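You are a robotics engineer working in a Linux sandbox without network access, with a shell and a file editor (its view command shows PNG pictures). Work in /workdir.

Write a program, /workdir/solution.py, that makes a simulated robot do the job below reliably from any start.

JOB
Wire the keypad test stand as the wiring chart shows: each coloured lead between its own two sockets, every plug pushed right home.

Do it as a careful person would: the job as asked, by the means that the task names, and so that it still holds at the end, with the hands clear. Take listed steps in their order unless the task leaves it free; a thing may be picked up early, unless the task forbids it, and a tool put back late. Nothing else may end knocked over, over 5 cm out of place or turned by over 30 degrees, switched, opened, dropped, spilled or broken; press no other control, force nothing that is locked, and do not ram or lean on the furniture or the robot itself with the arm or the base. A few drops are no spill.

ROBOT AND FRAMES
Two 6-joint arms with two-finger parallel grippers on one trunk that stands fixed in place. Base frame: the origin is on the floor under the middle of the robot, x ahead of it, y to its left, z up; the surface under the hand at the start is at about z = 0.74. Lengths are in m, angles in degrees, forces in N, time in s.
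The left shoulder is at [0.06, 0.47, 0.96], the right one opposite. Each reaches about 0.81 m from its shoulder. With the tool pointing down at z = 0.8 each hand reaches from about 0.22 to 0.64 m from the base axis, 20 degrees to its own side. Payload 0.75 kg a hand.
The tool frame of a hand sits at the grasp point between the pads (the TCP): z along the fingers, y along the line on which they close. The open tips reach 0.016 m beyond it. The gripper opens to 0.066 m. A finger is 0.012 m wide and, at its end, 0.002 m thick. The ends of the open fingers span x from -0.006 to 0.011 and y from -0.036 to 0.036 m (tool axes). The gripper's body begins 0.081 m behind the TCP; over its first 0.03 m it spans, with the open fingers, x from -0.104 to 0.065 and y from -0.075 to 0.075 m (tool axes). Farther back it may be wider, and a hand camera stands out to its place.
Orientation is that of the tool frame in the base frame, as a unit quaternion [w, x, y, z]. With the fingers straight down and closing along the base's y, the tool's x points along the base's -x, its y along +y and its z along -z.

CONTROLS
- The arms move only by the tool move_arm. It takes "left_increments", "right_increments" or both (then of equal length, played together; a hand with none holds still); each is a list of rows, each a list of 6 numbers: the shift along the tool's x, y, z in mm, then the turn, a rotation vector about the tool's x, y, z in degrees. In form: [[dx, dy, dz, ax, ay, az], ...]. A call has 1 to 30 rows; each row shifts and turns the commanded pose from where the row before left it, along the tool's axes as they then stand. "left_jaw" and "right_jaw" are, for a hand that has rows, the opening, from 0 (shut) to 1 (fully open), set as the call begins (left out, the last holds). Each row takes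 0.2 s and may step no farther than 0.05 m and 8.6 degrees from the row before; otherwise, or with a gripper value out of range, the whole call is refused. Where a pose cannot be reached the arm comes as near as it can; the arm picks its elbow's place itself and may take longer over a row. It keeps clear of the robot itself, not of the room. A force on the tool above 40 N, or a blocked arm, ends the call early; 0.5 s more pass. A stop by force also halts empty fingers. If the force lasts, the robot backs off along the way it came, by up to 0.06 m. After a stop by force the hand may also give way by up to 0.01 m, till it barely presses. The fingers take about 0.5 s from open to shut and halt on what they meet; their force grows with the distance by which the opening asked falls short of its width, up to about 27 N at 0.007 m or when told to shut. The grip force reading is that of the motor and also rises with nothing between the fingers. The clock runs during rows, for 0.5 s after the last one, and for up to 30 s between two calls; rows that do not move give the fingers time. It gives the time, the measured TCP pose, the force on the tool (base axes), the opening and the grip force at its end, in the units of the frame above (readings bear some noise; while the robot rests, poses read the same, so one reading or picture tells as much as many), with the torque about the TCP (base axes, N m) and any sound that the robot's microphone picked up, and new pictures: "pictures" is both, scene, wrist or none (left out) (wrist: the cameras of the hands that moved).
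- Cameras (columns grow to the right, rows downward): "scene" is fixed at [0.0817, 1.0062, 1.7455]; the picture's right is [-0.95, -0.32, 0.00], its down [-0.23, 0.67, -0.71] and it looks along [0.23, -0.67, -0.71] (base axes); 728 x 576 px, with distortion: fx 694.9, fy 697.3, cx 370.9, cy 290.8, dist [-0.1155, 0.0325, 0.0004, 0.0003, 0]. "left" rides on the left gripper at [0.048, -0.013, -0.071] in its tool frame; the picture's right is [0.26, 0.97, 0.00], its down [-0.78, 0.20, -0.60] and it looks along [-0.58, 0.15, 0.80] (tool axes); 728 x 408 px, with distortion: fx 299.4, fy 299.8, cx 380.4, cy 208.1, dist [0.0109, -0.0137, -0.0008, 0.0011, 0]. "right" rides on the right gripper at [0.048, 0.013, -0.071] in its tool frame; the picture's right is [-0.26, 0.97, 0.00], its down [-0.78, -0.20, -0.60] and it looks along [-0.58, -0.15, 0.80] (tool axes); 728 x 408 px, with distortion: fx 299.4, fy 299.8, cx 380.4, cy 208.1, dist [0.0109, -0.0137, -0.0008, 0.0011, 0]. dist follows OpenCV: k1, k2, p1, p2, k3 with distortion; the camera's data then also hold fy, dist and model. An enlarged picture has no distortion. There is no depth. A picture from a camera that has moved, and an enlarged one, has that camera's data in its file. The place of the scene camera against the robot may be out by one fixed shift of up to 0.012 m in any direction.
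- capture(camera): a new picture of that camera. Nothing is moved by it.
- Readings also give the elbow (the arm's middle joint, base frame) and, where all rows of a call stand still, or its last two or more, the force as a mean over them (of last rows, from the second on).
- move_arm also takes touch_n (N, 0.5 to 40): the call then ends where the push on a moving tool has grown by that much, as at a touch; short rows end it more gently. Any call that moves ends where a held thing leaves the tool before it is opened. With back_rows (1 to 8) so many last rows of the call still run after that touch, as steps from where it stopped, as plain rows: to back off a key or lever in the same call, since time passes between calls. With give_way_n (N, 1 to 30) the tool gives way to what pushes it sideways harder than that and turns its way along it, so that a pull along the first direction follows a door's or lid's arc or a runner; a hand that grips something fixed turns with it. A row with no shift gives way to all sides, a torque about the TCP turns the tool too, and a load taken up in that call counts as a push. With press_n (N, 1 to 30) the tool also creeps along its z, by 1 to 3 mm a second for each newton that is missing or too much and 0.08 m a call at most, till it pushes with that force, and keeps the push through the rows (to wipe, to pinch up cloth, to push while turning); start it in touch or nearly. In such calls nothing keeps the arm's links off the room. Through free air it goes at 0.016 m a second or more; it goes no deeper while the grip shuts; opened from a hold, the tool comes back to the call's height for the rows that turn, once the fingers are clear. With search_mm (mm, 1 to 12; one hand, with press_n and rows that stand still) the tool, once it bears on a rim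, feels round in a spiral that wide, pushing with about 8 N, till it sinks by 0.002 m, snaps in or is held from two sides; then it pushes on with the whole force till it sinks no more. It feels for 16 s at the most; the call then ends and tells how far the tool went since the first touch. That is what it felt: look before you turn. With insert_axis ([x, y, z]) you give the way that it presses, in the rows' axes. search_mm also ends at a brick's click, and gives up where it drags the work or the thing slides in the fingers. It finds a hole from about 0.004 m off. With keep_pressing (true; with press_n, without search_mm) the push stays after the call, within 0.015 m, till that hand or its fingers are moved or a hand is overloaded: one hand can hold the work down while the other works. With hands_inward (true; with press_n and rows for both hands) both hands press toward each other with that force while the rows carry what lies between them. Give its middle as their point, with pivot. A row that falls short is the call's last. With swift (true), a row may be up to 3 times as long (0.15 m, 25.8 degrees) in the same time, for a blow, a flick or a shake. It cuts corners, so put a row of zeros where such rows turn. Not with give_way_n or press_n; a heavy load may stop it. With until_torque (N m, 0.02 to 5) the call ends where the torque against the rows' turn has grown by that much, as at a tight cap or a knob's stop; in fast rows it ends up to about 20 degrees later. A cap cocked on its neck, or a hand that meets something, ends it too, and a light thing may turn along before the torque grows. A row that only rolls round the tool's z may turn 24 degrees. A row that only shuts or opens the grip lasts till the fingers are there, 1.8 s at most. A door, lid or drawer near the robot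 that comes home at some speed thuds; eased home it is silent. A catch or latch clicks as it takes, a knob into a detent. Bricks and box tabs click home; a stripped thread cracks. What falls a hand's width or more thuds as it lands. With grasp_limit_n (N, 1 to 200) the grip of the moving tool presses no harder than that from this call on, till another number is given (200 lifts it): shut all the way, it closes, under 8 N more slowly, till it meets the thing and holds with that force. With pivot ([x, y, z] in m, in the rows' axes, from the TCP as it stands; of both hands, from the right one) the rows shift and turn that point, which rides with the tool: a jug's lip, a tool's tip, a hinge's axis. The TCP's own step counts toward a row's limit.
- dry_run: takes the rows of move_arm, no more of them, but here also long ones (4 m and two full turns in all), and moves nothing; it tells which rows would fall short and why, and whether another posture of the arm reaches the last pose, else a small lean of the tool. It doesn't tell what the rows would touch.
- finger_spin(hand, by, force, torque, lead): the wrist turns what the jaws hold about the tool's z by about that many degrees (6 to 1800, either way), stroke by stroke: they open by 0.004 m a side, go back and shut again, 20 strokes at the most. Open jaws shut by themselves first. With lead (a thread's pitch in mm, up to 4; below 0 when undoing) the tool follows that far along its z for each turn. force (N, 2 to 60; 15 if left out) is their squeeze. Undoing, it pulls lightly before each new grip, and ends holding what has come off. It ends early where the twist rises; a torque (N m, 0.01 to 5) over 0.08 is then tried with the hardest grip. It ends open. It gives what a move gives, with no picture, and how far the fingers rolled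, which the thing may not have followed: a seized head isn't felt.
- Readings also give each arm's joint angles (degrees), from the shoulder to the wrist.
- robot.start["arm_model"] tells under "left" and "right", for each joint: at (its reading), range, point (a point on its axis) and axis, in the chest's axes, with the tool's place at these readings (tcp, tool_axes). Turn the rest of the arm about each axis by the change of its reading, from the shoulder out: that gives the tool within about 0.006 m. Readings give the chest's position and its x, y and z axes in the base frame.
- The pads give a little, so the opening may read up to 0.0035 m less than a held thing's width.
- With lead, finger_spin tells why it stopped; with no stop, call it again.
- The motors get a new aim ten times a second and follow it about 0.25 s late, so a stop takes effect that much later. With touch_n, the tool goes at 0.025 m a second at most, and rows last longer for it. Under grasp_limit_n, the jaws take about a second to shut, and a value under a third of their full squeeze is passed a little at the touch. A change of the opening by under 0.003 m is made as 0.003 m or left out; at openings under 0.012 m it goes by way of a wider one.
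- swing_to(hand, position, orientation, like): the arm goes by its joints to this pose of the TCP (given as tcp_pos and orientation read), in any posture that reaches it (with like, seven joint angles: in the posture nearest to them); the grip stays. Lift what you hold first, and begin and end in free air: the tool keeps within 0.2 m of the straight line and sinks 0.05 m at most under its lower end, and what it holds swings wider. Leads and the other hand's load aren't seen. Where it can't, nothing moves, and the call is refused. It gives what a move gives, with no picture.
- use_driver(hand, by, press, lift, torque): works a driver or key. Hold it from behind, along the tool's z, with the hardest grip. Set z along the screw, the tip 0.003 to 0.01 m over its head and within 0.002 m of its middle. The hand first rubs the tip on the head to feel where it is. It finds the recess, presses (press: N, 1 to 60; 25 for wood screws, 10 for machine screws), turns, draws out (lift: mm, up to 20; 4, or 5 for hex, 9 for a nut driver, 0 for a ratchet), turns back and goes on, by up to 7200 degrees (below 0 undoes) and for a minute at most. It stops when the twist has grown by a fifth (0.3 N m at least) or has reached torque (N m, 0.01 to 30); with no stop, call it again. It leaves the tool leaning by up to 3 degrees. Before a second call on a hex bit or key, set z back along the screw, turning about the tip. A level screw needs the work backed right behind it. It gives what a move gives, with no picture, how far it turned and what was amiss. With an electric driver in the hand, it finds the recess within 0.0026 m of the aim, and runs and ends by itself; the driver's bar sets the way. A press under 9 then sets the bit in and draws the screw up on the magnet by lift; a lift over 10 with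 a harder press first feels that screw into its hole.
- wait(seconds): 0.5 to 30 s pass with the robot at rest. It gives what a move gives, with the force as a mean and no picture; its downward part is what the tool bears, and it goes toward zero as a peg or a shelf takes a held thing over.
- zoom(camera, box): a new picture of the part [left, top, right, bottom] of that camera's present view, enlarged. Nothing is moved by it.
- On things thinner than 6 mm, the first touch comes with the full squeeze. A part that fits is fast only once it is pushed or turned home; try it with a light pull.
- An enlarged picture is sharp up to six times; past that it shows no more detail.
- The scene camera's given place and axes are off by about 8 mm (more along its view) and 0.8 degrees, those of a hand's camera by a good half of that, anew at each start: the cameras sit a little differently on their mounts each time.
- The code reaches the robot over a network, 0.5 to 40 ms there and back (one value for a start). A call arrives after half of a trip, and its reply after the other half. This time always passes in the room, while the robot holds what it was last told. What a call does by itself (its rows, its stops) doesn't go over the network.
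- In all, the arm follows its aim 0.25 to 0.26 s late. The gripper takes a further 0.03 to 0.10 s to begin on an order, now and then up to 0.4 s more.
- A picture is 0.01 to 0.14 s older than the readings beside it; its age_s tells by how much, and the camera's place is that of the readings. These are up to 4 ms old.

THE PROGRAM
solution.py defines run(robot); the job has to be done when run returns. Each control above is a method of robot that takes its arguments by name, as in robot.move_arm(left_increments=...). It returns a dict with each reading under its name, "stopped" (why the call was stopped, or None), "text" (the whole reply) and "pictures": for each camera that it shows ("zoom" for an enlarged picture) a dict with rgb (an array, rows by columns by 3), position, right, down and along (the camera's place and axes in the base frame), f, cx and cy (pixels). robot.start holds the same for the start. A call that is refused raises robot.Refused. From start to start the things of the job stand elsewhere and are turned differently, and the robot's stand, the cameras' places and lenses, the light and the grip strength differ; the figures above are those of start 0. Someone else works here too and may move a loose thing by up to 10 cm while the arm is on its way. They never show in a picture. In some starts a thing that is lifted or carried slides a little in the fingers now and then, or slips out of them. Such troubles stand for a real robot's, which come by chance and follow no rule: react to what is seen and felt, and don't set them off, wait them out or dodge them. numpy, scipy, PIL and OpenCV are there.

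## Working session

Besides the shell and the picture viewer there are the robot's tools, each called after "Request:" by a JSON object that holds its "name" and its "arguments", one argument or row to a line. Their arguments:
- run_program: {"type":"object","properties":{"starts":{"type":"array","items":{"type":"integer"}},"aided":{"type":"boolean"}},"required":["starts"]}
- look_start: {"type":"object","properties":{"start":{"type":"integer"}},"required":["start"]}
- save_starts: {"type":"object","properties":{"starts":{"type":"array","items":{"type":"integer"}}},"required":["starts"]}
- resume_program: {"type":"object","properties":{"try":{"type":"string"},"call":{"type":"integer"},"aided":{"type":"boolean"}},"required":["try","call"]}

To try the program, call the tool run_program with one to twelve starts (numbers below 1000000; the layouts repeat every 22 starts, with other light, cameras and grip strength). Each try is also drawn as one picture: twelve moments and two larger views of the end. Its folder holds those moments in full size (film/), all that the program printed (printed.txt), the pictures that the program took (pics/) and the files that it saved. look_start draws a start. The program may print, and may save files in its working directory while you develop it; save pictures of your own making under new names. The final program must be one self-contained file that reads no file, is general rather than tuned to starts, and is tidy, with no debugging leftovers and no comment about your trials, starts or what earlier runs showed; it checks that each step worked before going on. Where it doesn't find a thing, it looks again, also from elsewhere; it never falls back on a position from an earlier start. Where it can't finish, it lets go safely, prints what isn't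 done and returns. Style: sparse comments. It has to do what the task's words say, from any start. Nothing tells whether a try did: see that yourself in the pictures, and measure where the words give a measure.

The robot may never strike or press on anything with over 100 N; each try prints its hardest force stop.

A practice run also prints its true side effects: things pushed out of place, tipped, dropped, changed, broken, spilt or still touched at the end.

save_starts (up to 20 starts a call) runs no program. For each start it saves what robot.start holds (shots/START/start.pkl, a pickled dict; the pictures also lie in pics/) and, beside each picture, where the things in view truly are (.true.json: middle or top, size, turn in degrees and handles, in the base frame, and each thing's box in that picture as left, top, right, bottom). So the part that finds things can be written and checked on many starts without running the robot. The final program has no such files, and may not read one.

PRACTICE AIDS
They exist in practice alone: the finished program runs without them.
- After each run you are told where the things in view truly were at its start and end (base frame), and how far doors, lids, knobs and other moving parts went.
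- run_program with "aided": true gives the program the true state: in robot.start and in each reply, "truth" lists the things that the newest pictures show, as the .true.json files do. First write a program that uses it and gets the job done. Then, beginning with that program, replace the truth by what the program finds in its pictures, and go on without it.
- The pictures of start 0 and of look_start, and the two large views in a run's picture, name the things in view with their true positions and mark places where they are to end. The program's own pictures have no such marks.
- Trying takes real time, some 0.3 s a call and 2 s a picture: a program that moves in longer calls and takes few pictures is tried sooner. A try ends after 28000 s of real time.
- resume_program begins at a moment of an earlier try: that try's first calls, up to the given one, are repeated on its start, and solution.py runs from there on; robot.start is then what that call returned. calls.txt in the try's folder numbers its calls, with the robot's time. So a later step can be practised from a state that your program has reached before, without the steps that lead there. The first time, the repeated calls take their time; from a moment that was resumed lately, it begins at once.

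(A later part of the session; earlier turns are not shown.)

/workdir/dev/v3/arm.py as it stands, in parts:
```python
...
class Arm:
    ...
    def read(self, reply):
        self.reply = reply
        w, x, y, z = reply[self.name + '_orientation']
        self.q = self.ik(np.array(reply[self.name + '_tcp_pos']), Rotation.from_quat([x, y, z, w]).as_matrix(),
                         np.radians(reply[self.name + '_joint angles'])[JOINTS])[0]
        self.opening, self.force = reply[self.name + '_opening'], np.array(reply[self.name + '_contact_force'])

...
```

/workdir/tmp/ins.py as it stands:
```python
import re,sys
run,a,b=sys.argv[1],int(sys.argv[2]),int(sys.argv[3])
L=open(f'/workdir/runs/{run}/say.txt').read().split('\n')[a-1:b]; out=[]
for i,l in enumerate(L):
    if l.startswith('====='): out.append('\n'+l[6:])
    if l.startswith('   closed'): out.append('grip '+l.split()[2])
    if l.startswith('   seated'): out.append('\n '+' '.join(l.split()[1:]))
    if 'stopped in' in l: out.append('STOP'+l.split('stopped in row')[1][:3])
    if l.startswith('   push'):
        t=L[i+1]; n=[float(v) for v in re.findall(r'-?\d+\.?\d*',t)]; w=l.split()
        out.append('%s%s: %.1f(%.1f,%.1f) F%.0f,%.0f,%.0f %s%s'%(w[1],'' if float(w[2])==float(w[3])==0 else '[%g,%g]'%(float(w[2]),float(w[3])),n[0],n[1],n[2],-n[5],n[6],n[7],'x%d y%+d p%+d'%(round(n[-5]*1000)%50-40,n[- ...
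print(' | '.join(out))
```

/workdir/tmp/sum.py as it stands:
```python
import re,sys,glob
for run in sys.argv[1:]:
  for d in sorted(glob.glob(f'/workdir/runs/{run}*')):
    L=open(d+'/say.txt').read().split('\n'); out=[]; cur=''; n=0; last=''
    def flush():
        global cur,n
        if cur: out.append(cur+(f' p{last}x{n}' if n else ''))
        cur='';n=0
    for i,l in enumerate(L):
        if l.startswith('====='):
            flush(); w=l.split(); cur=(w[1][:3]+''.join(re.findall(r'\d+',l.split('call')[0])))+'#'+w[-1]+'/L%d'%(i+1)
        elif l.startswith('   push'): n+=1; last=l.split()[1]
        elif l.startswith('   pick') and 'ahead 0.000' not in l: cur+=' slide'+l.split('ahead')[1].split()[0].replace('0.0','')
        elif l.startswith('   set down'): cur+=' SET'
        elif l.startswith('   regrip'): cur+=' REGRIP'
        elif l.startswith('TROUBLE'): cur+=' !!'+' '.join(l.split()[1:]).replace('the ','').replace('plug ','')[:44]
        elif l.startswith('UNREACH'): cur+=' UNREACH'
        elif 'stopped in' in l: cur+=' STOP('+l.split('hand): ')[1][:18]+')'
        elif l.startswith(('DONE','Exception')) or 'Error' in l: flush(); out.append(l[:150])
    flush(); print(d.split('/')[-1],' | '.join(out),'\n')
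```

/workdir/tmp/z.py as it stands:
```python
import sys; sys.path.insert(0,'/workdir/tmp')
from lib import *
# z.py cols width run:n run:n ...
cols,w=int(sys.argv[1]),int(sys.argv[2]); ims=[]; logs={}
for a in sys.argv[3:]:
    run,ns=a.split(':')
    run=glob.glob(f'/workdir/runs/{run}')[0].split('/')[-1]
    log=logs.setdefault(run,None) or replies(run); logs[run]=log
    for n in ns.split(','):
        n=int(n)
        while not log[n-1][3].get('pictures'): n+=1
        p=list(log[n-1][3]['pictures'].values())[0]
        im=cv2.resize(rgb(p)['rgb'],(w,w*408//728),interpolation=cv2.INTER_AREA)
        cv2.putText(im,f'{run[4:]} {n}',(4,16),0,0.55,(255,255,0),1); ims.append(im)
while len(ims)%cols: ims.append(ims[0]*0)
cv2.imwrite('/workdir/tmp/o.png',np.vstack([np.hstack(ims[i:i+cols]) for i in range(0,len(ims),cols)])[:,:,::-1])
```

Request:
{"name": "run_program", "arguments": {
  "starts": [3,37,23,24,26,28,30,32,33,34,38,39],
  "aided": true
}}

```text
start 3: the program ran to its end; ended at 409 s after 328 calls; force stops 0; side effects: none; picture: runs/016_start3/film.png
truly, at the start (base frame, m): black test lead middle [0.275, 0.316, 0.741]; black plug middle [0.358, 0.394, 0.746], turned -70.0 degrees; black plug middle [0.389, 0.309, 0.747], turned -70.0 degrees; red test lead middle [0.391, 0.282, 0.743]; red plug middle [0.494, 0.33, 0.746], turned -88.0 degrees; red plug middle [0.497, 0.24, 0.746], turned -88.0 degrees; green test lead middle [0.38, 0.029, 0.743]; green plug middle [0.484, 0.076, 0.746], turned -89.0 degrees; green plug middle [0.485, -0.014, 0.746], turned -89.0 degrees; yellow test lead middle [0.285, 0.067, 0.742]; yellow plug middle [0.386, 0.121, 0.746], turned -85.0 degrees; yellow plug middle [0.393, 0.031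, 0.747], turned -85.0 degrees; blue test lead middle [0.296, -0.133, 0.742]; blue plug middle [0.405, -0.103, 0.746], turned -98.0 degrees; blue plug middle [0.393, -0.191, 0.746], turned -98.0 degrees; red test weight middle [0.38, 0.625, 0.748], turned -90.0 degrees
truly, at the end (base frame, m): black test lead middle [0.456, 0.217, 0.773]; black plug middle [0.54, 0.135, 0.776], turned -90.0 degrees; black plug middle [0.54, 0.325, 0.776], turned -90.0 degrees; red test lead middle [0.442, 0.293, 0.756]; red plug middle [0.54, 0.367, 0.776], turned -90.0 degrees; red plug middle [0.54, 0.219, 0.776], turned -90.0 degrees; green test lead middle [0.468, 0.19, 0.764]; green plug middle [0.54, 0.177, 0.776], turned -90.0 degrees; green plug middle [0.54, 0.283, 0.776], turned -89.0 degrees; yellow test lead middle [0.466, 0.066, 0.757]; yellow plug middle [0.539, 0.051, 0.776], turned -91.0 degrees; yellow plug middle [0.54, -0.012, 0.776], turned -91.0 degrees; blue test lead middle [0.497, 0.061, 0.77]; blue plug middle [0.54, -0.054, 0.776], turned -91.0 degrees; blue plug middle [0.54, 0.093, 0.776], turned -91.0 degrees

start 37: the program ran to its end; ended at 373 s after 308 calls; force stops 0; side effects: none; picture: runs/016_start37/film.png
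truly, at the start (base frame, m): black test lead middle [0.487, 0.468, 0.743]; black plug middle [0.575, 0.54, 0.746], turned -74.0 degrees; black plug middle [0.6, 0.453, 0.746], turned -74.0 degrees; red test lead middle [0.318, 0.201, 0.744]; red plug middle [0.432, 0.218, 0.746], turned -104.0 degrees; red plug middle [0.407, 0.131, 0.747], turned -104.0 degrees; green test lead middle [0.384, 0.132, 0.743]; green plug middle [0.492, 0.167, 0.746], turned -95.0 degrees; green plug middle [0.485, 0.078, 0.746], turned -95.0 degrees; yellow test lead middle [0.351, -0.03, 0.743]; yellow plug middle [0.452, 0.022, 0.746], turned -86.0 degrees; yellow plug middle [0.459, -0.068, 0.746], turned -86.0 degrees; blue test lead middle [0.361, -0.158, 0.743]; blue plug middle [0.472, -0.134, 0.746], turned -101.0 degrees; blue plug middle [0.455, -0.222, 0.746], turned -101.0 degrees; red test weight middle [0.38, 0.625, 0.748], turned -90.0 degrees
truly, at the end (base frame, m): black test lead middle [0.454, 0.234, 0.767]; black plug middle [0.54, 0.135, 0.776], turned -91.0 degrees; black plug middle [0.54, 0.325, 0.776], turned -90.0 degrees; red test lead middle [0.441, 0.293, 0.758]; red plug middle [0.539, 0.367, 0.776], turned -90.0 degrees; red plug middle [0.54, 0.219, 0.776], turned -90.0 degrees; green test lead middle [0.44, 0.216, 0.76]; green plug middle [0.54, 0.283, 0.776], turned -90.0 degrees; green plug middle [0.54, 0.177, 0.776], turned -90.0 degrees; yellow test lead middle [0.437, 0.021, 0.759]; yellow plug middle [0.54, 0.051, 0.776], turned -90.0 degrees; yellow plug middle [0.54, -0.013, 0.776], turned -89.0 degrees; blue test lead middle [0.496, 0.059, 0.77]; blue plug middle [0.54, -0.055, 0.776], turned -91.0 degrees; blue plug middle [0.54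, 0.093, 0.776], turned -89.0 degrees; red test weight middle [0.38, 0.625, 0.748], turned -90.0 degrees

start 23: the program ran to its end; ended at 404 s after 361 calls; force stops 0; side effects: none; picture: runs/016_start23/film.png
truly, at the start (base frame, m): black test lead middle [0.324, 0.364, 0.743]; black plug middle [0.406, 0.443, 0.746], turned -69.0 degrees; black plug middle [0.437, 0.359, 0.746], turned -69.0 degrees; red test lead middle [0.251, 0.085, 0.743]; red plug middle [0.307, 0.174, 0.746], turned -63.0 degrees; red plug middle [0.372, 0.105, 0.746], turned -63.0 degrees; green test lead middle [0.316, 0.086, 0.743]; green plug middle [0.426, 0.115, 0.746], turned -101.0 degrees; green plug middle [0.413, 0.025, 0.746], turned -98.0 degrees; yellow test lead middle [0.285, -0.058, 0.743]; yellow plug middle [0.392, -0.018, 0.746], turned -93.0 degrees; yellow plug middle [0.387, -0.108, 0.746], turned -93.0 degrees; blue test lead middle [0.358, -0.198, 0.743]; blue plug middle [0.472, -0.2, 0.746], turned -114.0 degrees; blue plug middle [0.435, -0.282, 0.746], turned -114.0 degrees
truly, at the end (base frame, m): black test lead middle [0.4, 0.179, 0.767]; black plug middle [0.49, 0.085, 0.776], turned -91.0 degrees; black plug middle [0.49, 0.275, 0.776], turned -89.0 degrees; red test lead middle [0.392, 0.242, 0.757]; red plug middle [0.49, 0.317, 0.776], turned -90.0 degrees; red plug middle [0.49, 0.169, 0.776], turned -90.0 degrees; green test lead middle [0.391, 0.169, 0.762]; green plug middle [0.49, 0.233, 0.776], turned -90.0 degrees; green plug middle [0.49, 0.127, 0.776], turned -90.0 degrees; yellow test lead middle [0.386, -0.035, 0.761]; yellow plug middle [0.49, 0.001, 0.776], turned -91.0 degrees; yellow plug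 middle [0.49, -0.063, 0.776], turned -90.0 degrees; blue test lead middle [0.391, -0.03, 0.758]; blue plug middle [0.49, 0.043, 0.776], turned -89.0 degrees; blue plug middle [0.49, -0.105, 0.776], turned -90.0 degrees; red test weight middle [0.33, 0.575, 0.748], turned -90.0 degrees

start 24: the program ran to its end; ended at 487 s after 338 calls; force stops 0; side effects: none; picture: runs/016_start24/film.png
truly, at the start (base frame, m): black test lead middle [0.333, 0.387, 0.743]; black plug middle [0.446, 0.369, 0.746], turned -123.0 degrees; black plug middle [0.397, 0.293, 0.746], turned -123.0 degrees; red test lead middle [0.339, 0.226, 0.743]; red plug middle [0.452, 0.231, 0.746], turned -110.0 degrees; red plug middle [0.421, 0.147, 0.746], turned -110.0 degrees; green test lead middle [0.306, 0.082, 0.743]; green plug middle [0.419, 0.098, 0.746], turned -105.0 degrees; green plug middle [0.395, 0.011, 0.746], turned -105.0 degrees; yellow test lead middle [0.327, -0.123, 0.743]; yellow plug middle [0.435, -0.084, 0.746], turned -93.0 degrees; yellow plug middle [0.43, -0.174, 0.746], turned -93.0 degrees; blue test lead middle [0.469, -0.277, 0.743]; blue plug middle [0.582, -0.263, 0.746], turned -106.0 degrees; blue plug middle [0.557, -0.349, 0.746], turned -106.0 degrees; red test weight middle [0.33, 0.525, 0.748], turned -90.0 degrees
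truly, at the end (base frame, m): black test lead middle [0.406, 0.136, 0.767]; black plug middle [0.49, 0.035, 0.776], turned -90.0 degrees; black plug middle [0.49, 0.225, 0.776], turned -90.0 degrees; red test lead middle [0.391, 0.193, 0.758]; red plug middle [0.49, 0.267, 0.776], turned -90.0 degrees; red plug middle [0.49, 0.119, 0.776], turned -91.0 degrees; green test lead middle [0.389, 0.118, 0.759]; green plug middle [0.49, 0.183, 0.776], turned -90.0 degrees; green plug middle [0.489, 0.077, 0.776], turned -90.0 degrees; yellow test lead middle [0.387, -0.08, 0.759]; yellow plug middle [0.49, -0.049, 0.776], turned -90.0 degrees; yellow plug middle [0.49, -0.113, 0.776], turned -89.0 degrees; blue test lead middle [0.469, -0.277, 0.743]; blue plug middle [0.582, -0.263, 0.746], turned -106.0 degrees; blue plug middle [0.557, -0.349, 0.746], turned -106.0 degrees; red test weight middle [0.33, 0.525, 0.748], turned -90.0 degrees

start 26: the program ran to its end; ended at 450 s after 362 calls; force stops 0; side effects: none; picture: runs/016_start26/film.png
truly, at the start (base frame, m): black test lead middle [0.37, 0.463, 0.743]; black plug middle [0.46, 0.532, 0.746], turned -76.0 degrees; black plug middle [0.482, 0.445, 0.746], turned -76.0 degrees; red test lead middle [0.309, 0.192, 0.744]; red plug middle [0.411, 0.241, 0.746], turned -88.0 degrees; red plug middle [0.416, 0.151, 0.746], turned -88.0 degrees; green test lead middle [0.318, 0.142, 0.743]; green plug middle [0.414, 0.204, 0.746], turned -80.0 degrees; green plug middle [0.429, 0.116, 0.746], turned -80.0 degrees; yellow test lead middle [0.272, 0.024, 0.743]; yellow plug middle [0.376, 0.071, 0.746], turned -89.0 degrees; yellow plug middle [0.378, -0.019, 0.746], turned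 -89.0 degrees; blue test lead middle [0.351, -0.256, 0.743]; blue plug middle [0.417, -0.163, 0.746], turned -58.0 degrees; blue plug middle [0.464, -0.24, 0.746], turned -58.0 degrees; red test weight middle [0.33, 0.625, 0.748], turned -90.0 degrees
truly, at the end (base frame, m): black test lead middle [0.403, 0.238, 0.769]; black plug middle [0.49, 0.136, 0.776], turned -91.0 degrees; black plug middle [0.49, 0.325, 0.776], turned -90.0 degrees; red test lead middle [0.391, 0.293, 0.757]; red plug middle [0.49, 0.367, 0.776], turned -90.0 degrees; red plug middle [0.49, 0.219, 0.776], turned -90.0 degrees; green test lead middle [0.388, 0.222, 0.761]; green plug middle [0.49, 0.283, 0.776], turned -90.0 degrees; green plug middle [0.49, 0.177, 0.776], turned -90.0 degrees; yellow test lead middle [0.387, 0.019, 0.759]; yellow plug middle [0.49, 0.051, 0.776], turned -90.0 degrees; yellow plug middle [0.49, -0.012, 0.777], turned -91.0 degrees; blue test lead middle [0.443, 0.055, 0.771]; blue plug middle [0.49, -0.055, 0.776], turned -90.0 degrees; blue plug middle [0.49, 0.093, 0.776], turned -90.0 degrees; red test weight middle [0.33, 0.625, 0.748], turned -90.0 degrees

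start 28: the program ran to its end; ended at 509 s after 364 calls; force stops 0; side effects: none; picture: runs/016_start28/film.png
truly, at the start (base frame, m): black test lead middle [0.349, 0.469, 0.743]; black plug middle [0.463, 0.459, 0.746], turned -118.0 degrees; black plug middle [0.42, 0.379, 0.746], turned -118.0 degrees; red test lead middle [0.24, 0.165, 0.743]; red plug middle [0.353, 0.183, 0.747], turned -104.0 degrees; red plug middle [0.331, 0.096, 0.746], turned -104.0 degrees; green test lead middle [0.325, 0.166, 0.743]; green plug middle [0.432, 0.203, 0.746], turned -94.0 degrees; green plug middle [0.426, 0.113, 0.746], turned -94.0 degrees; yellow test lead middle [0.298, -0.106, 0.743]; yellow plug middle [0.39, -0.039, 0.746], turned -77.0 degrees; yellow plug middle [0.41, -0.127, 0.746], turned -77.0 degrees; blue test lead middle [0.386, -0.215, 0.743]; blue plug middle [0.5, -0.229, 0.746], turned -121.0 degrees; blue plug middle [0.454, -0.307, 0.746], turned -121.0 degrees; red test weight middle [0.33, 0.575, 0.748], turned -90.0 degrees
truly, at the end (base frame, m): black test lead middle [0.407, 0.181, 0.77]; black plug middle [0.49, 0.085, 0.776], turned -91.0 degrees; black plug middle [0.49, 0.275, 0.776], turned -90.0 degrees; red test lead middle [0.391, 0.239, 0.758]; red plug middle [0.49, 0.317, 0.776], turned -90.0 degrees; red plug middle [0.49, 0.169, 0.776], turned -90.0 degrees; green test lead middle [0.402, 0.214, 0.752]; green plug middle [0.487, 0.336, 0.75], turned -39.0 degrees; green plug middle [0.49, 0.127, 0.776], turned -90.0 degrees; yellow test lead middle [0.387, -0.029, 0.757]; yellow plug middle [0.49, 0.001, 0.776], turned -90.0 degrees; yellow plug middle [0.49, -0.063, 0.776], turned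 -90.0 degrees; blue test lead middle [0.406, -0.031, 0.767]; blue plug middle [0.49, -0.105, 0.776], turned -91.0 degrees; blue plug middle [0.49, 0.042, 0.776], turned -89.0 degrees; wiring chart middle [0.772, 0.158, 0.873], turned -95.0 degrees

start 30: the program ran to its end; ended at 745 s after 756 calls; force stops 2, the hardest at 40 N; side effects: none; picture: runs/016_start30/film.png
truly, at the start (base frame, m): black test lead middle [0.315, 0.432, 0.743]; black plug middle [0.429, 0.43, 0.746], turned -114.0 degrees; black plug middle [0.392, 0.348, 0.746], turned -114.0 degrees; red test lead middle [0.249, 0.137, 0.744]; red plug middle [0.319, 0.237, 0.746], turned -56.0 degrees; red plug middle [0.35, 0.155, 0.747], turned -51.0 degrees; green test lead middle [0.275, 0.044, 0.744]; green plug middle [0.37, 0.087, 0.746], turned -94.0 degrees; green plug middle [0.388, 0.003, 0.746], turned -91.0 degrees; yellow test lead middle [0.272, -0.145, 0.743]; yellow plug middle [0.364, -0.077, 0.746], turned -77.0 degrees; yellow plug middle [0.384, -0.165, 0.746], turned -77.0 degrees; blue test lead middle [0.419, -0.357, 0.743]; blue plug middle [0.502, -0.279, 0.746], turned -70.0 degrees; blue plug middle [0.533, -0.363, 0.746], turned -70.0 degrees; wiring chart middle [0.725, -0.008, 0.873], turned -95.0 degrees
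truly, at the end (base frame, m): black test lead middle [0.358, 0.134, 0.766]; black plug middle [0.44, 0.035, 0.776], turned -91.0 degrees; black plug middle [0.44, 0.225, 0.776], turned -90.0 degrees; red test lead middle [0.405, 0.188, 0.773]; red plug middle [0.44, 0.267, 0.776], turned -90.0 degrees; red plug middle [0.44, 0.12, 0.776], turned -92.0 degrees; green test lead middle [0.339, 0.114, 0.759]; green plug middle [0.438, 0.183, 0.776], turned -89.0 degrees; green plug middle [0.44, 0.077, 0.776], turned -90.0 degrees; yellow test lead middle [0.337, -0.082, 0.758]; yellow plug middle [0.44, -0.049, 0.776], turned -90.0 degrees; yellow plug middle [0.44, -0.113, 0.776], turned -90.0 degrees; blue test lead middle [0.341, -0.083, 0.76]; blue plug middle [0.44, -0.007, 0.776], turned -90.0 degrees; blue plug middle [0.44, -0.155, 0.776], turned -90.0 degrees; red test weight middle [0.28, 0.525, 0.748], turned -90.0 degrees

start 32: the program ran to its end; ended at 459 s after 364 calls; force stops 2, the hardest at 50 N; side effects: none; picture: runs/016_start32/film.png
truly, at the start (base frame, m): black test lead middle [0.253, 0.344, 0.743]; black plug middle [0.365, 0.36, 0.746], turned -105.0 degrees; black plug middle [0.342, 0.274, 0.746], turned -105.0 degrees; red test lead middle [0.345, 0.193, 0.743]; red plug middle [0.453, 0.226, 0.746], turned -96.0 degrees; red plug middle [0.444, 0.137, 0.746], turned -96.0 degrees; green test lead middle [0.341, -0.069, 0.743]; green plug middle [0.44, -0.013, 0.746], turned -84.0 degrees; green plug middle [0.449, -0.102, 0.746], turned -84.0 degrees; yellow test lead middle [0.251, -0.094, 0.743]; yellow plug middle [0.357, -0.061, 0.747], turned -91.0 degrees; yellow plug middle [0.356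, -0.13, 0.746], turned -89.0 degrees; blue test lead middle [0.308, -0.228, 0.743]; blue plug middle [0.423, -0.222, 0.746], turned -107.0 degrees; blue plug middle [0.39, -0.305, 0.746], turned -111.0 degrees
truly, at the end (base frame, m): black test lead middle [0.412, 0.135, 0.768]; black plug middle [0.49, 0.035, 0.776], turned -91.0 degrees; black plug middle [0.49, 0.225, 0.776], turned -89.0 degrees; red test lead middle [0.391, 0.192, 0.756]; red plug middle [0.49, 0.267, 0.776], turned -90.0 degrees; red plug middle [0.49, 0.119, 0.776], turned -90.0 degrees; green test lead middle [0.398, 0.133, 0.774]; green plug middle [0.49, 0.077, 0.776], turned -90.0 degrees; green plug middle [0.49, 0.183, 0.776], turned -90.0 degrees; yellow test lead middle [0.4, -0.038, 0.764]; yellow plug middle [0.49, -0.049, 0.776], turned -90.0 degrees; yellow plug middle [0.49, -0.113, 0.776], turned -90.0 degrees; blue test lead middle [0.39, -0.078, 0.763]; blue plug middle [0.49, -0.007, 0.776], turned -90.0 degrees; blue plug middle [0.49, -0.155, 0.776], turned -90.0 degrees; red test weight middle [0.33, 0.525, 0.748], turned -90.0 degrees

start 33: the program ran to its end; ended at 430 s after 367 calls; force stops 0; side effects: none; picture: runs/016_start33/film.png
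truly, at the start (base frame, m): black test lead middle [0.459, 0.35, 0.743]; black plug middle [0.533, 0.436, 0.746], turned -64.0 degrees; black plug middle [0.572, 0.354, 0.746], turned -64.0 degrees; red test lead middle [0.261, 0.124, 0.744]; red plug middle [0.371, 0.152, 0.746], turned -99.0 degrees; red plug middle [0.357, 0.064, 0.746], turned -99.0 degrees; green test lead middle [0.287, 0.053, 0.743]; green plug middle [0.393, 0.096, 0.746], turned -91.0 degrees; green plug middle [0.391, 0.007, 0.746], turned -91.0 degrees; yellow test lead middle [0.29, -0.097, 0.743]; yellow plug middle [0.391, -0.044, 0.746], turned -85.0 degrees; yellow plug middle [0.398, -0.134, 0.746], turned -85.0 degrees; blue test lead middle [0.347, -0.248, 0.743]; blue plug middle [0.461, -0.238, 0.746], turned -109.0 degrees; blue plug middle [0.432, -0.324, 0.746], turned -109.0 degrees; red test weight middle [0.33, 0.525, 0.748], turned -90.0 degrees
truly, at the end (base frame, m): black test lead middle [0.405, 0.134, 0.778]; black plug middle [0.49, 0.035, 0.776], turned -89.0 degrees; black plug middle [0.49, 0.225, 0.776], turned -90.0 degrees; red test lead middle [0.419, 0.185, 0.778]; red plug middle [0.49, 0.267, 0.776], turned -90.0 degrees; red plug middle [0.49, 0.119, 0.776], turned -89.0 degrees; green test lead middle [0.388, 0.128, 0.758]; green plug middle [0.49, 0.183, 0.776], turned -90.0 degrees; green plug middle [0.49, 0.077, 0.776], turned -90.0 degrees; yellow test lead middle [0.387, -0.081, 0.758]; yellow plug middle [0.49, -0.049, 0.776], turned -90.0 degrees; yellow plug middle [0.49, -0.113, 0.776], turned -90.0 degrees; blue test lead middle [0.39, -0.08, 0.763]; blue plug middle [0.49, -0.007, 0.776], turned -91.0 degrees; blue plug middle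 [0.49, -0.155, 0.776], turned -90.0 degrees; yellow test weight middle [0.33, 0.595, 0.754], turned -90.0 degrees

start 34: the program ran to its end; ended at 545 s after 346 calls; force stops 0; side effects: none; picture: runs/016_start34/film.png
truly, at the start (base frame, m): black test lead middle [0.47, 0.353, 0.743]; black plug middle [0.569, 0.409, 0.746], turned -84.0 degrees; black plug middle [0.578, 0.319, 0.746], turned -84.0 degrees; red test lead middle [0.286, 0.209, 0.743]; red plug middle [0.392, 0.25, 0.746], turned -92.0 degrees; red plug middle [0.389, 0.16, 0.746], turned -92.0 degrees; green test lead middle [0.3, 0.027, 0.743]; green plug middle [0.41, 0.057, 0.746], turned -98.0 degrees; green plug middle [0.397, -0.031, 0.746], turned -99.0 degrees; yellow test lead middle [0.271, -0.026, 0.744]; yellow plug middle [0.377, 0.015, 0.746], turned -89.0 degrees; yellow plug middle [0.375, -0.072, 0.746], turned -94.0 degrees; blue test lead middle [0.241, -0.132, 0.742]; blue plug middle [0.355, -0.128, 0.746], turned -111.0 degrees; blue plug middle [0.323, -0.211, 0.746], turned -111.0 degrees; red test weight middle [0.33, 0.525, 0.748], turned -90.0 degrees
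truly, at the end (base frame, m): black test lead middle [0.415, 0.212, 0.751]; black plug middle [0.49, 0.225, 0.776], turned -91.0 degrees; black plug middle [0.498, 0.294, 0.746], turned -34.0 degrees; red test lead middle [0.394, 0.193, 0.76]; red plug middle [0.49, 0.267, 0.776], turned -90.0 degrees; red plug middle [0.49, 0.119, 0.776], turned -90.0 degrees; green test lead middle [0.388, 0.132, 0.759]; green plug middle [0.49, 0.183, 0.776], turned -90.0 degrees; green plug middle [0.49, 0.077, 0.776], turned -90.0 degrees; yellow test lead middle [0.387, -0.082, 0.757]; yellow plug middle [0.49, -0.049, 0.775], turned -90.0 degrees; yellow plug middle [0.49, -0.113, 0.776], turned -90.0 degrees; blue test lead middle [0.391, -0.082, 0.759]; blue plug middle [0.49, -0.007, 0.776], turned -90.0 degrees; blue plug middle [0.49, -0.155, 0.776], turned -90.0 degrees; red test weight middle [0.33, 0.525, 0.748], turned -90.0 degrees

start 38: the program ran to its end; ended at 387 s after 351 calls; force stops 0; side effects: none; picture: runs/016_start38/film.png
truly, at the start (base frame, m): black test lead middle [0.477, 0.465, 0.743]; black plug middle [0.591, 0.467, 0.746], turned -112.0 degrees; black plug middle [0.557, 0.384, 0.746], turned -112.0 degrees; red test lead middle [0.308, 0.274, 0.743]; red plug middle [0.415, 0.311, 0.746], turned -94.0 degrees; red plug middle [0.409, 0.222, 0.746], turned -94.0 degrees; green test lead middle [0.297, 0.068, 0.743]; green plug middle [0.404, 0.107, 0.746], turned -93.0 degrees; green plug middle [0.399, 0.018, 0.746], turned -93.0 degrees; yellow test lead middle [0.295, -0.067, 0.744]; yellow plug middle [0.406, -0.044, 0.746], turned -100.0 degrees; yellow plug middle [0.388, -0.132, 0.746], turned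 -102.0 degrees; blue test lead middle [0.273, -0.137, 0.743]; blue plug middle [0.376, -0.094, 0.746], turned -97.0 degrees; blue plug middle [0.377, -0.185, 0.746], turned -89.0 degrees; red test weight middle [0.33, 0.575, 0.748], turned -90.0 degrees
truly, at the end (base frame, m): black test lead middle [0.405, 0.185, 0.769]; black plug middle [0.49, 0.085, 0.776], turned -90.0 degrees; black plug middle [0.49, 0.275, 0.776], turned -90.0 degrees; red test lead middle [0.391, 0.244, 0.758]; red plug middle [0.489, 0.317, 0.776], turned -90.0 degrees; red plug middle [0.49, 0.169, 0.776], turned -90.0 degrees; green test lead middle [0.389, 0.169, 0.757]; green plug middle [0.49, 0.233, 0.776], turned -90.0 degrees; green plug middle [0.49, 0.127, 0.776], turned -90.0 degrees; yellow test lead middle [0.387, -0.033, 0.759]; yellow plug middle [0.49, 0.001, 0.776], turned -90.0 degrees; yellow plug middle [0.49, -0.063, 0.776], turned -90.0 degrees; blue test lead middle [0.389, -0.03, 0.764]; blue plug middle [0.49, 0.043, 0.776], turned -89.0 degrees; blue plug middle [0.489, -0.105, 0.777], turned -90.0 degrees; red test weight middle [0.33, 0.575, 0.748], turned -90.0 degrees

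start 39: the program ran to its end; ended at 493 s after 355 calls; force stops 0; side effects: none; picture: runs/016_start39/film.png
truly, at the start (base frame, m): black test lead middle [0.365, 0.378, 0.743]; black plug middle [0.441, 0.463, 0.746], turned -65.0 degrees; black plug middle [0.479, 0.382, 0.746], turned -65.0 degrees; red test lead middle [0.265, 0.188, 0.743]; red plug middle [0.339, 0.275, 0.746], turned -63.0 degrees; red plug middle [0.379, 0.195, 0.746], turned -63.0 degrees; green test lead middle [0.243, 0.035, 0.743]; green plug middle [0.333, 0.103, 0.746], turned -76.0 degrees; green plug middle [0.355, 0.016, 0.746], turned -76.0 degrees; yellow test lead middle [0.29, -0.004, 0.744]; yellow plug middle [0.387, 0.057, 0.746], turned -81.0 degrees; yellow plug middle [0.4, -0.032, 0.746], turned -81.0 degrees; blue test lead middle [0.293, -0.266, 0.743]; blue plug middle [0.389, -0.205, 0.746], turned -81.0 degrees; blue plug middle [0.403, -0.294, 0.746], turned -81.0 degrees; wiring chart middle [0.718, 0.085, 0.873], turned -84.0 degrees
truly, at the end (base frame, m): black test lead middle [0.355, 0.287, 0.752]; black plug middle [0.439, 0.275, 0.777], turned -90.0 degrees; black plug middle [0.444, 0.355, 0.746], turned -43.0 degrees; red test lead middle [0.341, 0.241, 0.759]; red plug middle [0.44, 0.317, 0.776], turned -90.0 degrees; red plug middle [0.44, 0.169, 0.776], turned -90.0 degrees; green test lead middle [0.338, 0.181, 0.76]; green plug middle [0.44, 0.233, 0.776], turned -90.0 degrees; green plug middle [0.44, 0.127, 0.777], turned -91.0 degrees; yellow test lead middle [0.337, -0.033, 0.758]; yellow plug middle [0.44, 0.001, 0.776], turned -90.0 degrees; yellow plug middle [0.44, -0.063, 0.776], turned -90.0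 degrees; blue test lead middle [0.339, -0.032, 0.762]; blue plug middle [0.439, 0.043, 0.776], turned -89.0 degrees; blue plug middle [0.44, -0.105, 0.776], turned -89.0 degrees; red test weight middle [0.28, 0.575, 0.748], turned -90.0 degrees
```

```bash
cd /workdir; ls runs/016_start3; python - <<'E'
s=open('tmp/sum.py').read()
s=s.replace("        elif l.startswith('UNREACH'): cur+=' UNREACH'","        elif l.startswith(('PULLED','MISS','SNAG')): cur+=' '+l[:4]\n        elif l.startswith('crossing') and 'None' not in l: w=l.split(); out.append('X '+w[1][:3]+w[2][:3]+':'+w[4][:3])")
s=s.replace("cur+=' STOP('+l.split('hand): ')[1][:18]+')'","cur+=' b' if 'blocked' in l else ' STOP('+l.split('hand): ')[1][:18]+')'")
s=s.replace("elif 'stopped in' in l:","elif 'stopped in' in l and l.startswith('  #'):")
s=s.replace("+'#'+w[-1]+'/L%d'%(i+1)","+'/%d'%(i+1)")
s=s.replace("out.append(l[:150])","out.append(l[:40])")
open('tmp/sum.py','w').write(s)
E
python tmp/sum.py 016 | cut -c1-1000
```

```text
calls.pkl
calls.txt
film
film.png
pics
printed.txt
say.txt
solution.py
start.pkl
016_start23 X redgre:gre | red03/64 p22x6 | red3/109 slide14 p15x3 | gre24/145 p19x4 | gre4/182 p15x3 | bla15/219 MISS p15x5 | bla5/278 p19x4 | yel78/315 p15x3 | yel7/351 b b b b b b b p26x10 | blu69/411 p19x4 | blu9/453 p19x4 | che/490 REGRIP REGRIP REGRIP REGRIP p28x56 | DONE [0, 1, 2, 3, 4, 5, 6, 7, 8, 9] {'bl 

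016_start24 yel78/58 p19x4 | yel8/100 p21x5 | blu69/143 !!no blue can be reached | blu69/151 !!no loose blue was found | blu69/190 !!no blue can be reached | blu69/200 !!no loose blue was found | gre24/239 p22x6 | gre4/283 b b b b p24x7 | red03/329 p19x4 | red3/366 p22x6 | bla15/407 p21x5 | bla5/446 b b b b p21x5 | blu69/490 !!no blue can be reached | blu69/501 !!no loose blue was found | blu69/540 !!no blue can be reached | blu69/550 !!no loose blue was found | blu69/589 !!no blue can be reached | blu69/599 !!no loose blue was found | Exception: too many 

016_start26 X redgre:gre | yel78/64 p15x3 | yel8/99 b b b b b p24x8 | blu69/153 p21x5 | blu6/194 SET | blu6/209 slide-28 !!blue was missed | blu6/224 p19x4 | red03/265 p22x6 | red0/310 p24x8 | gre24/355 slide-21 p22x6 | gre2/397 p21x5 | bla15/440 p24x7 | bla5/485 p21x5 | che/526 REGRIP b b b b b b b b b b b b b b b b b b b b b b REGRIP b b b b b b b b b b b b b b b b b b b b b b p28x28 | DONE [0, 1, 2, 3, 4, 5, 6, 7, 8, 9] {'bl 

016_start28 X redgre:gre | yel78/65 b b b b b b b b b b b p24x9 | yel7/122 p15x3 | blu69/161 p15x3 | blu6/196 b b p19x4 | red03/238 p19x4 | red0/280 MISS p19x7 | gre24/343 p15x3 | gre2/382 !!no green can be reached | gre2/388 !!green does not lie as it was seen | gre2/405 !!no loose green was found | gre2/444 !!no green can be reached | bla15/458 p21x5 | bla5/509 p22x6 | gre2/568 !!no green can be reached | gre2/578 !!green does not lie as it was seen | gre2/595 !!no loose green was found | gre2/634 !!no green can be reached | gre2/648 !!green does not lie as it was seen | gre2/665 !!no loose green was found | Exception: too many 

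016_start3 X blablu:bla | X yelgre:gre | red03/64 p22x6 | red0/109 p24x7 | yel78/152 p15x3 | yel8/189 slide14 b b p19x4 | gre24/229 p22x6 | gre2/275 p22x6 | blu69/321 b b b b b b b b p26x10 | blu6/382 SET | blu6/397 p22x6 | bla15/440 !!black does not lie as it was seen | bla15/456 !!no black can be reached | bla15/470 slide07 p24x7 | bla5/529 p24x8 | che/578 | DONE [0, 1, 2, 3, 4, 5, 6, 7, 8, 9] {'bl 

016_start30 yel78/61 p15x3 | yel7/101 p21x5 | blu69/144 p19x4 | blu9/185 p15x3 | red03/224 p24x8 | red0/272 p24x8 | gre24/317 p19x4 | gre2/354 MISS REGRIP b b REGRIP REGRIP b b REGRIP b STOP(the force on the t) p28x72 | bla15/578 p15x3 | bla5/615 b b b p24x9 | che/669 REGRIP REGRIP REGRIP REGRIP b b b REGRIP REGRIP p28x77 | che/886 REGRIP b b STOP(the force on the t) REGRIP REGRIP b REGRIP REGRIP REGRIP p28x84 | che/1118 REGRIP REGRIP b REGRIP REGRIP p28x56 | DONE [0, 1, 3, 4, 5, 6, 7, 8, 9] {'black 

016_start32 X yelgre:gre | red03/61 p22x6 | red0/106 p22x6 | bla15/147 p21x5 | bla5/190 p19x4 | yel78/229 slide14 p19x4 | yel7/270 slide-28 b b b p24x8 | gre24/323 p19x4 | gre2/361 SET PULL PULL b !!stopped in row 1 (right hand): arm was block | gre2/380 STOP(the force on the t) SET STOP(the force on the t) !!stopped in row 5 (left hand): force on tool  | gre2/405 p19x4 | blu69/442 b b b b b p24x7 | blu9/494 p21x5 | che/533 REGRIP b b b b b b b b b b b b b b b b b b b b REGRIP b b b b b b b b b b b b b b b b b b b b p28x28 | DONE [0, 1, 2, 3, 4, 5, 6, 7, 8, 9] {'bl 

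016_start33 X redgre:gre | yel78/61 MISS p21x7 | yel7/123 p15x3 | blu69/162 b b b p22x6 | blu9/207 p21x5 | red03/246 p24x9 | red0/298 MISS p19x6 | gre24/361 p22x6 | gre2/402 p24x7 | bla15/454 p24x7 | bla5/501 p15x3 | che/536 REGRIP b b b b b b b b b b b b b b b b b b b b b b REGRIP b b b b b b b b b b b b b b b b b b b b b b p28x28 | DONE [0, 1, 2, 3, 4, 5, 6, 7, 8, 9] {'bl 

016_start34 X yelgre:gre | red03/61 p19x4 | red3/98 p21x5 | bla15/141 p22x6 | bla5/190 !!no black can be reached | bla5/206 !!no black can be reached | bla5/224 !!black does not lie as it was seen | bla5/253 !!black does not lie as it was seen | blu69/276 p21x5 | blu6/316 slide-21 b p19x4 | yel78/354 b p22x6 | yel7/397 p19x4 | gre24/439 p19x4 | gre4/481 slide-14 SNAG p19x4 | bla5/525 !!no black can be reached | bla5/541 !!no black can be reached | bla5/559 !!black does not lie as it was seen | bla5/582 !!black does not lie as it was seen | bla5/607 !!black does not lie as it was seen | bla5/632 !!no black can be reached | Exception: too many 

016_start37 X redgre:gre |  PULL | red03/62 p22x6 | red3/107 p21x5 | gre24/146 p19x4 | gre4/183 p15x3 | bla15/218 p19x4 | bla5/255 p24x7 | yel78/300 p21x5 | yel8/339 p21x5 | blu69/379 b p19x4 | blu6/416 SET | blu6/431 slide14 MISS REGRIP p19x21 | che/535 | DONE [0, 1, 2, 3, 4, 5, 6, 7, 8, 9] {'bl 

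016_start38 X yelblu:blu | red03/61 p19x4 | red3/98 p19x4 | gre24/135 p15x3 | gre4/170 p15x3 | bla15/209 MISS p22x8 | bla5/272 p21x5 | yel78/315 p24x8 | yel7/365 p19x4 | blu69/402 p15x3 | blu9/441 p24x9 | che/492 REGRIP b b REGRIP REGRIP REGRIP p28x44 | DONE [0, 1, 2, 3, 4, 5, 6, 7, 8, 9] {'bl 

016_start39 X yelgre:gre | red03/61 MISS p24x11 | red0/134 p24x8 | yel78/179 p19x4 | yel7/217 p15x3 | gre24/257 p24x8 | gre4/304 b p24x9 | bla15/352 p19x4 | bla5/393 !!black does not lie as it was seen | bla5/410 !!no black can be reached | bla5/416 !!no black can be reached | bla5/453 !!no black can be reached | blu69/473 b b b b b b b b b b p24x8 | blu9/527 p15x3 | bla5/562 !!black does not lie as it was seen | bla5/580 !!no black can be reached | bla5/586 !!no black can be reached | bla5/623 !!no black can be reached | bla5/643 !!no loose black was found | bla5/683 !!black does not lie as it was seen | Exception: too many 
```

```bash
cd /workdir; for s in 23 26 32 33 38 30; do echo == $s; awk '/===== check/{f=1} f' runs/016_start$s/say.txt | grep seated | awk '{for(i=1;i<=NF;i++) if($i=="gap") g=$(i+1); if (g>0.9|| $6<60) print}' | sed -E 's/ +/ /g' | head -8; done; echo; cat runs/016_start*/say.txt | grep seated | sed -E 's/.*gap (\S+) (\S+).*/\1/' | sort -n | uniq -c | tr '\n' ';'
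```

```text
== 23
 seated 3 red left 15 160 0.86 [-1.1 -0.9 0.2] [ 1. -0.009 0.017] gap 1.2 0.50 call 274
 seated 0 red left 15 126 0.91 [-2.5 -1.3 1.5] [ 1. 0.007 -0.014] gap 1.2 0.50 call 320
== 26
 seated 8 yellow left 25 154 0.89 [-1. 0.2 -0.6] [1. 0.004 0.006] gap 1.2 0.50 call 296
== 32
 seated 5 black left 20 119 0.66 [ 0.6 0.2 -2.9] [ 1. -0.018 -0.013] gap 2.2 0.48 call 293
== 33
 seated 6 blue left 20 154 0.87 [-1.6 0.5 -0.2] [ 1. 0.012 -0.002] gap 1.4 0.50 call 297
== 38
 seated 5 black left 15 150 0.79 [-0.4 -0.8 -2.1] [ 1. -0.01 -0.01] gap 1.2 0.50 call 270
 seated 1 black left 15 88 0.57 [-0.3 -1. -1.2] [1. 0.008 0.017] gap 1.6 0.50 call 308
 seated 0 red left 15 140 0.93 [-0.8 -1.1 0.3] [ 1. 0.007 -0.008] gap 1.0 0.50 call 350
== 30
 seated 1 black left 15 86 0.57 [ 0.7 0.4 -3.7] [1. 0.009 0.004] gap 2.4 0.50 call 370
 seated 2 green left 15 95 0.85 [-1.7 0.2 -0.5] [ 1. 0.014 -0.002] gap 2.2 0.34 call 405
 seated 2 green left 20 83 0.86 [-1.8 0.2 -0.2] [1. 0.011 0.002] gap 2.0 0.37 call 426
 seated 2 green left 10 93 0.80 [-1.2 0.2 -1.4] [1. 0.006 0.012] gap 2.2 0.33 call 450
 seated 2 green left 25 90 0.86 [-1.1 -0.3 -0.7] [1. 0.01 0.014] gap 2.2 0.38 call 471
 seated 2 green left 15 79 0.81 [-1.7 0.1 -0.9] [1. 0.018 0.01 ] gap 2.6 0.34 call 522
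 seated 2 green left 20 83 0.87 [-2. -0.2 -0. ] [ 1. 0.016 -0.013] gap 2.0 0.40 call 545
 seated 2 green left 10 91 0.91 [-1.7 0.4 -0.5] [ 0.999 0.018 -0.031] gap 2.4 0.33 call 566

      2 -3.0;      3 -2.8;      2 -2.6;      1 -1.8;      2 -1.4;      1 -1.2;      1 -1.0;      6 -0.6;     15 -0.4;     21 -0.2;     29 0.0;     13 0.2;      5 0.4;      1 0.6;      4 0.8;      4 1.0;      5 1.2;      1 1.4;      2 1.6;      1 1.8;      3 2.0;      8 2.2;      5 2.4;      1 2.6;      1 4.2;
```

```bash
cd /workdir; python tmp/z.py 3 520 016_start23:274,320 016_start32:293 016_start33:297 016_start38:308 016_start30:370,405,450,471; python tmp/ins.py 016_start30 354 578 | sed -E 's/ \| /|/g' | cut -c1-1100
```

```text
green [2] call 185|grip 33.3|5: 0.4(0.1,-0.9) F9,0,4 x-13 y+0 p-1|10: 0.8(-0.0,-0.9) F14,-1,4 x-12 y-1 p+0|5: 3.7(-0.0,-0.1) F6,-0,1 x-11 y+1 p-3|10: 5.4(-0.1,-0.0) F10,-1,-3 x-9 y+1 p-3|15: 8.3(-0.4,-0.2) F16,2,-0 x-6 y+1 p-3|19: 8.9(-0.2,-0.0) F24,1,-1 x-6 y+1 p-3|21: 9.1(-0.1,-0.1) F24,2,-0 x-6 y+1 p-3|22[0,-3]: 9.9(-0.3,-0.8) F24,1,3 x-5 y+1 p-3|24: 9.9(-0.3,-0.8) F27,2,-1 x-5 y+1 p-3|24[0,-5]: 10.4(-0.2,-0.7) F26,1,4 x-5 y+1 p-3|24[0,3]: 10.4(-0.1,-0.6) F28,0,-8 x-4 y+1 p-3|26[0,-3]: 10.5(-0.1,-0.7) F28,0,5 x-4 y+1 p-3|26[-4,0]: 10.5(-0.1,-0.6) F30,4,-2 x-4 y+1 p-3|26[4,0]: 10.7(-0.2,-0.6) F29,-1,-3 x-4 y+1 p-3|28[0,-2]: 10.7(-0.2,-0.7) F30,2,1 x-4 y+1 p-3|28[0,2]: 10.8(-0.2,-0.7) F31,2,-2 x-4 y+1 p-3|
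 2 green left 15 89 0.82 [-4.2 0.3 -0.3] [ 1. 0.007 -0.025] gap 4.2 0.40 call 229|5: 9.9(0.1,-0.2) F11,4,4 x-4 y+0 p-1|10: 10.2(0.2,-0.6) F20,3,2 x-4 y+0 p-1|15: 10.3(0.2,-0.6) F22,3,-1 x-4 y+0 p-1|19: 10.6(0.3,-0.6) F25,-1,-2 x-4 y+0 p-2|21: 10.8(-0.0,-0.6) F27,1,-3 x-4 y+1 p-2|22[0,-3]: 11.0(0.1,-0.6) F27,1,2 x-4 y+1 p-2|24: 11.2(0.1,-0.5) F30,2,-2 x-4 y+1 p-2|24[0,-5]: 12.0(0.1,-0.7) F28,3,6 x-3 y+0 p-1|24[0,3]: 12.3(0.1,-0.5) F31,3,-1 x-2 y+0 p-1|26[0,-3]: 12.4(0.1,-0.7) F33,2,2 x-2 y+1 p-1|26[-4,0]: 12.5(0.1,-0.6) F33,4,-2 x-2 y+1 p-1|26[4,0]: 13.1(-0.0,-0.7) F34,-1,1 x-2 y+0 p-2|STOP 1 |28[0,-2]: 13.2(-0.0,-0.8) F34,0,0 x-2 y+0 p-1|STOP 1 |28[0,2]: 13.3(0.1,-0.6) F34,-1,-5 x-2 y+0 p-2|
 2 green left 20 64 0.81 [-2.5 0.1 0.1] [ 0.999 0.008 -0.039] gap 2.4 0.35 call 252|5: 12.2(-0.2,0.2) F15,5,8 x-2 y+1 p-2|10: 12.3(-0.2,0.1) F18,0,3 x-2 y+1 p-2|15: 12.3(-0.0,0.1) F25,0,-2 x-2 y+1 p-2|19: 12.4(-0.0,0.1) F28,2,-1 x-2 y+1 p-2|21: 12.5(0.0,0.2) F30,3,3 x-2 y+1 p-2|22[0,-3]: 12.6(-0.0,0.1) F33,2,4 x-2 y+1 p-2|24: 12.6(0.0,0.1) F34,0,-0 x-2 y+1 p-2|24[0,-5]: 12.7(0.0,0.0) F32,-0,6 x-2 y+1 p-2|24[0,3]: 12.7(0.0,0.1) F34,0,-2 x-2 y+1 p-2|26[0,-3]: 12.8(-0.2,-0.0) F33,1,1 x-2 y+1 p-2|26[-4,0]: 12.8(-0.2,-0.0) F34,4,0 x-2 y+2 p-2|26[4,0]: 13.1(0.1,0.1) F36,-4,-2 x-2 y+1 p-2|28[0,-2]: 13.2(0.0,0.2) F38,3,-0 x-2 y+1 p-2|28[0,2]: 13.2(-0.1,0.2) F38,3,-3 x-2 y+1 p-2|
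 2 green left 10 110 0.89 [-1.5 0.4 -1.4] [1. 0.009 0.009] gap 2.2 0.37 call 273|5: 11.6(-0.4,0.2) F11,4,7 x-2 y+1 p-1|10: 11.6(-0.2,0.2) F17,1,0 x-2 y+1 p-1|15: 12.1(-0.1,0.2) F21,-0,-1 x-2 y+1 p-1|19: 12.1(0.0,0.3) F24,1,-2 x-2 y+1 p-1|21: 12.3(0.0,0.2) F28,1,1 x-2 y+1 p-2|22[0,-3]: 12.4(-0.1,0.1) F28,2,5 x-2 y+1 p-1|24: 12.4(-0.1,0.1) F34,2,1 x-2 y+1 p-1|24[0,-5]: 12.5(-0.1,-0.5) F31,1,8 x-2 y+0 p+0|24[0,3]: 12.7(0.0,-0.5) F32,1,-3 x-2 y+0 p+0|26[0,-3]: 12.9(-0.0,-0.4) F35,3,-1 x-2 y+0 p+0|26[-4,0]: 13.5(-0.0,-0.2) F33,4,-3 x-2 y+1 p-1|26[4,0]: 13.7(0.0,-0.1) F35,0,1 x-2 y+1 p-2|STOP 1 |28[0,-2]: 14.0(0.1,-0.0) F34,-2,-1 x-2 y+1 p-2|STOP 1 |28[0,2]: 13.7(-0.1,0.2) F35,3,-2 x-2 y+1 p-2|
 2 green left 25 82 0.82 [-0.6 -0.1 -1.4] [1. 0.004 0.007] gap 1.6 0.37 call 296|5: 13.3(0.0,0.2) F14,5,11 x-2 y+1 p+0|10: 13.3(0.2,0.1) F18,1,3 x-2 y+1 p+0|15: 13.4(0.2,0.1) F22,1,-1 x-2 y+1 p+0|19: 13.4(0.2,0.1) F27,3,-1 x-2 y+1 p+0|21: 13.5(0.1,0.1) F29,3,0 x-2 y+1 p+0|22[0,-3]: 13.6(0.2,-0.0) F32,2,4 x-2 y+1 p+0|24: 13.7(0.2,0.1) F33,1,-1 x-2 y+1 p+0|24[0,-5]: 13.7(0.2,-0.0) F32,-0,5 x-2 y+1 p+0|24[0,3]: 13.6(0.3,0.1) F34,2,-2 x-2 y+1 p+0|26[0,-3]: 13.8(0.2,0.2) F35,4,3 x-2 y+1 p+0|26[-4,0]: 13.8(0.2,0.1) F34,3,-1 x-2 y+1 p+0|26[4,0]: 13.8(0.1,0.1) F36,1,-1 x-2 y+1 p+0|STOP 1 |28[0,-2]: 14.1(-0.1,-0.1) F39,5,8 x-2 y+1 p+0|STOP 1 |28[0,2]: 13.4(-0.4,-0.2) F2,1,2 x-2 y+1 p+1|
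black [1, 5] call 316
```

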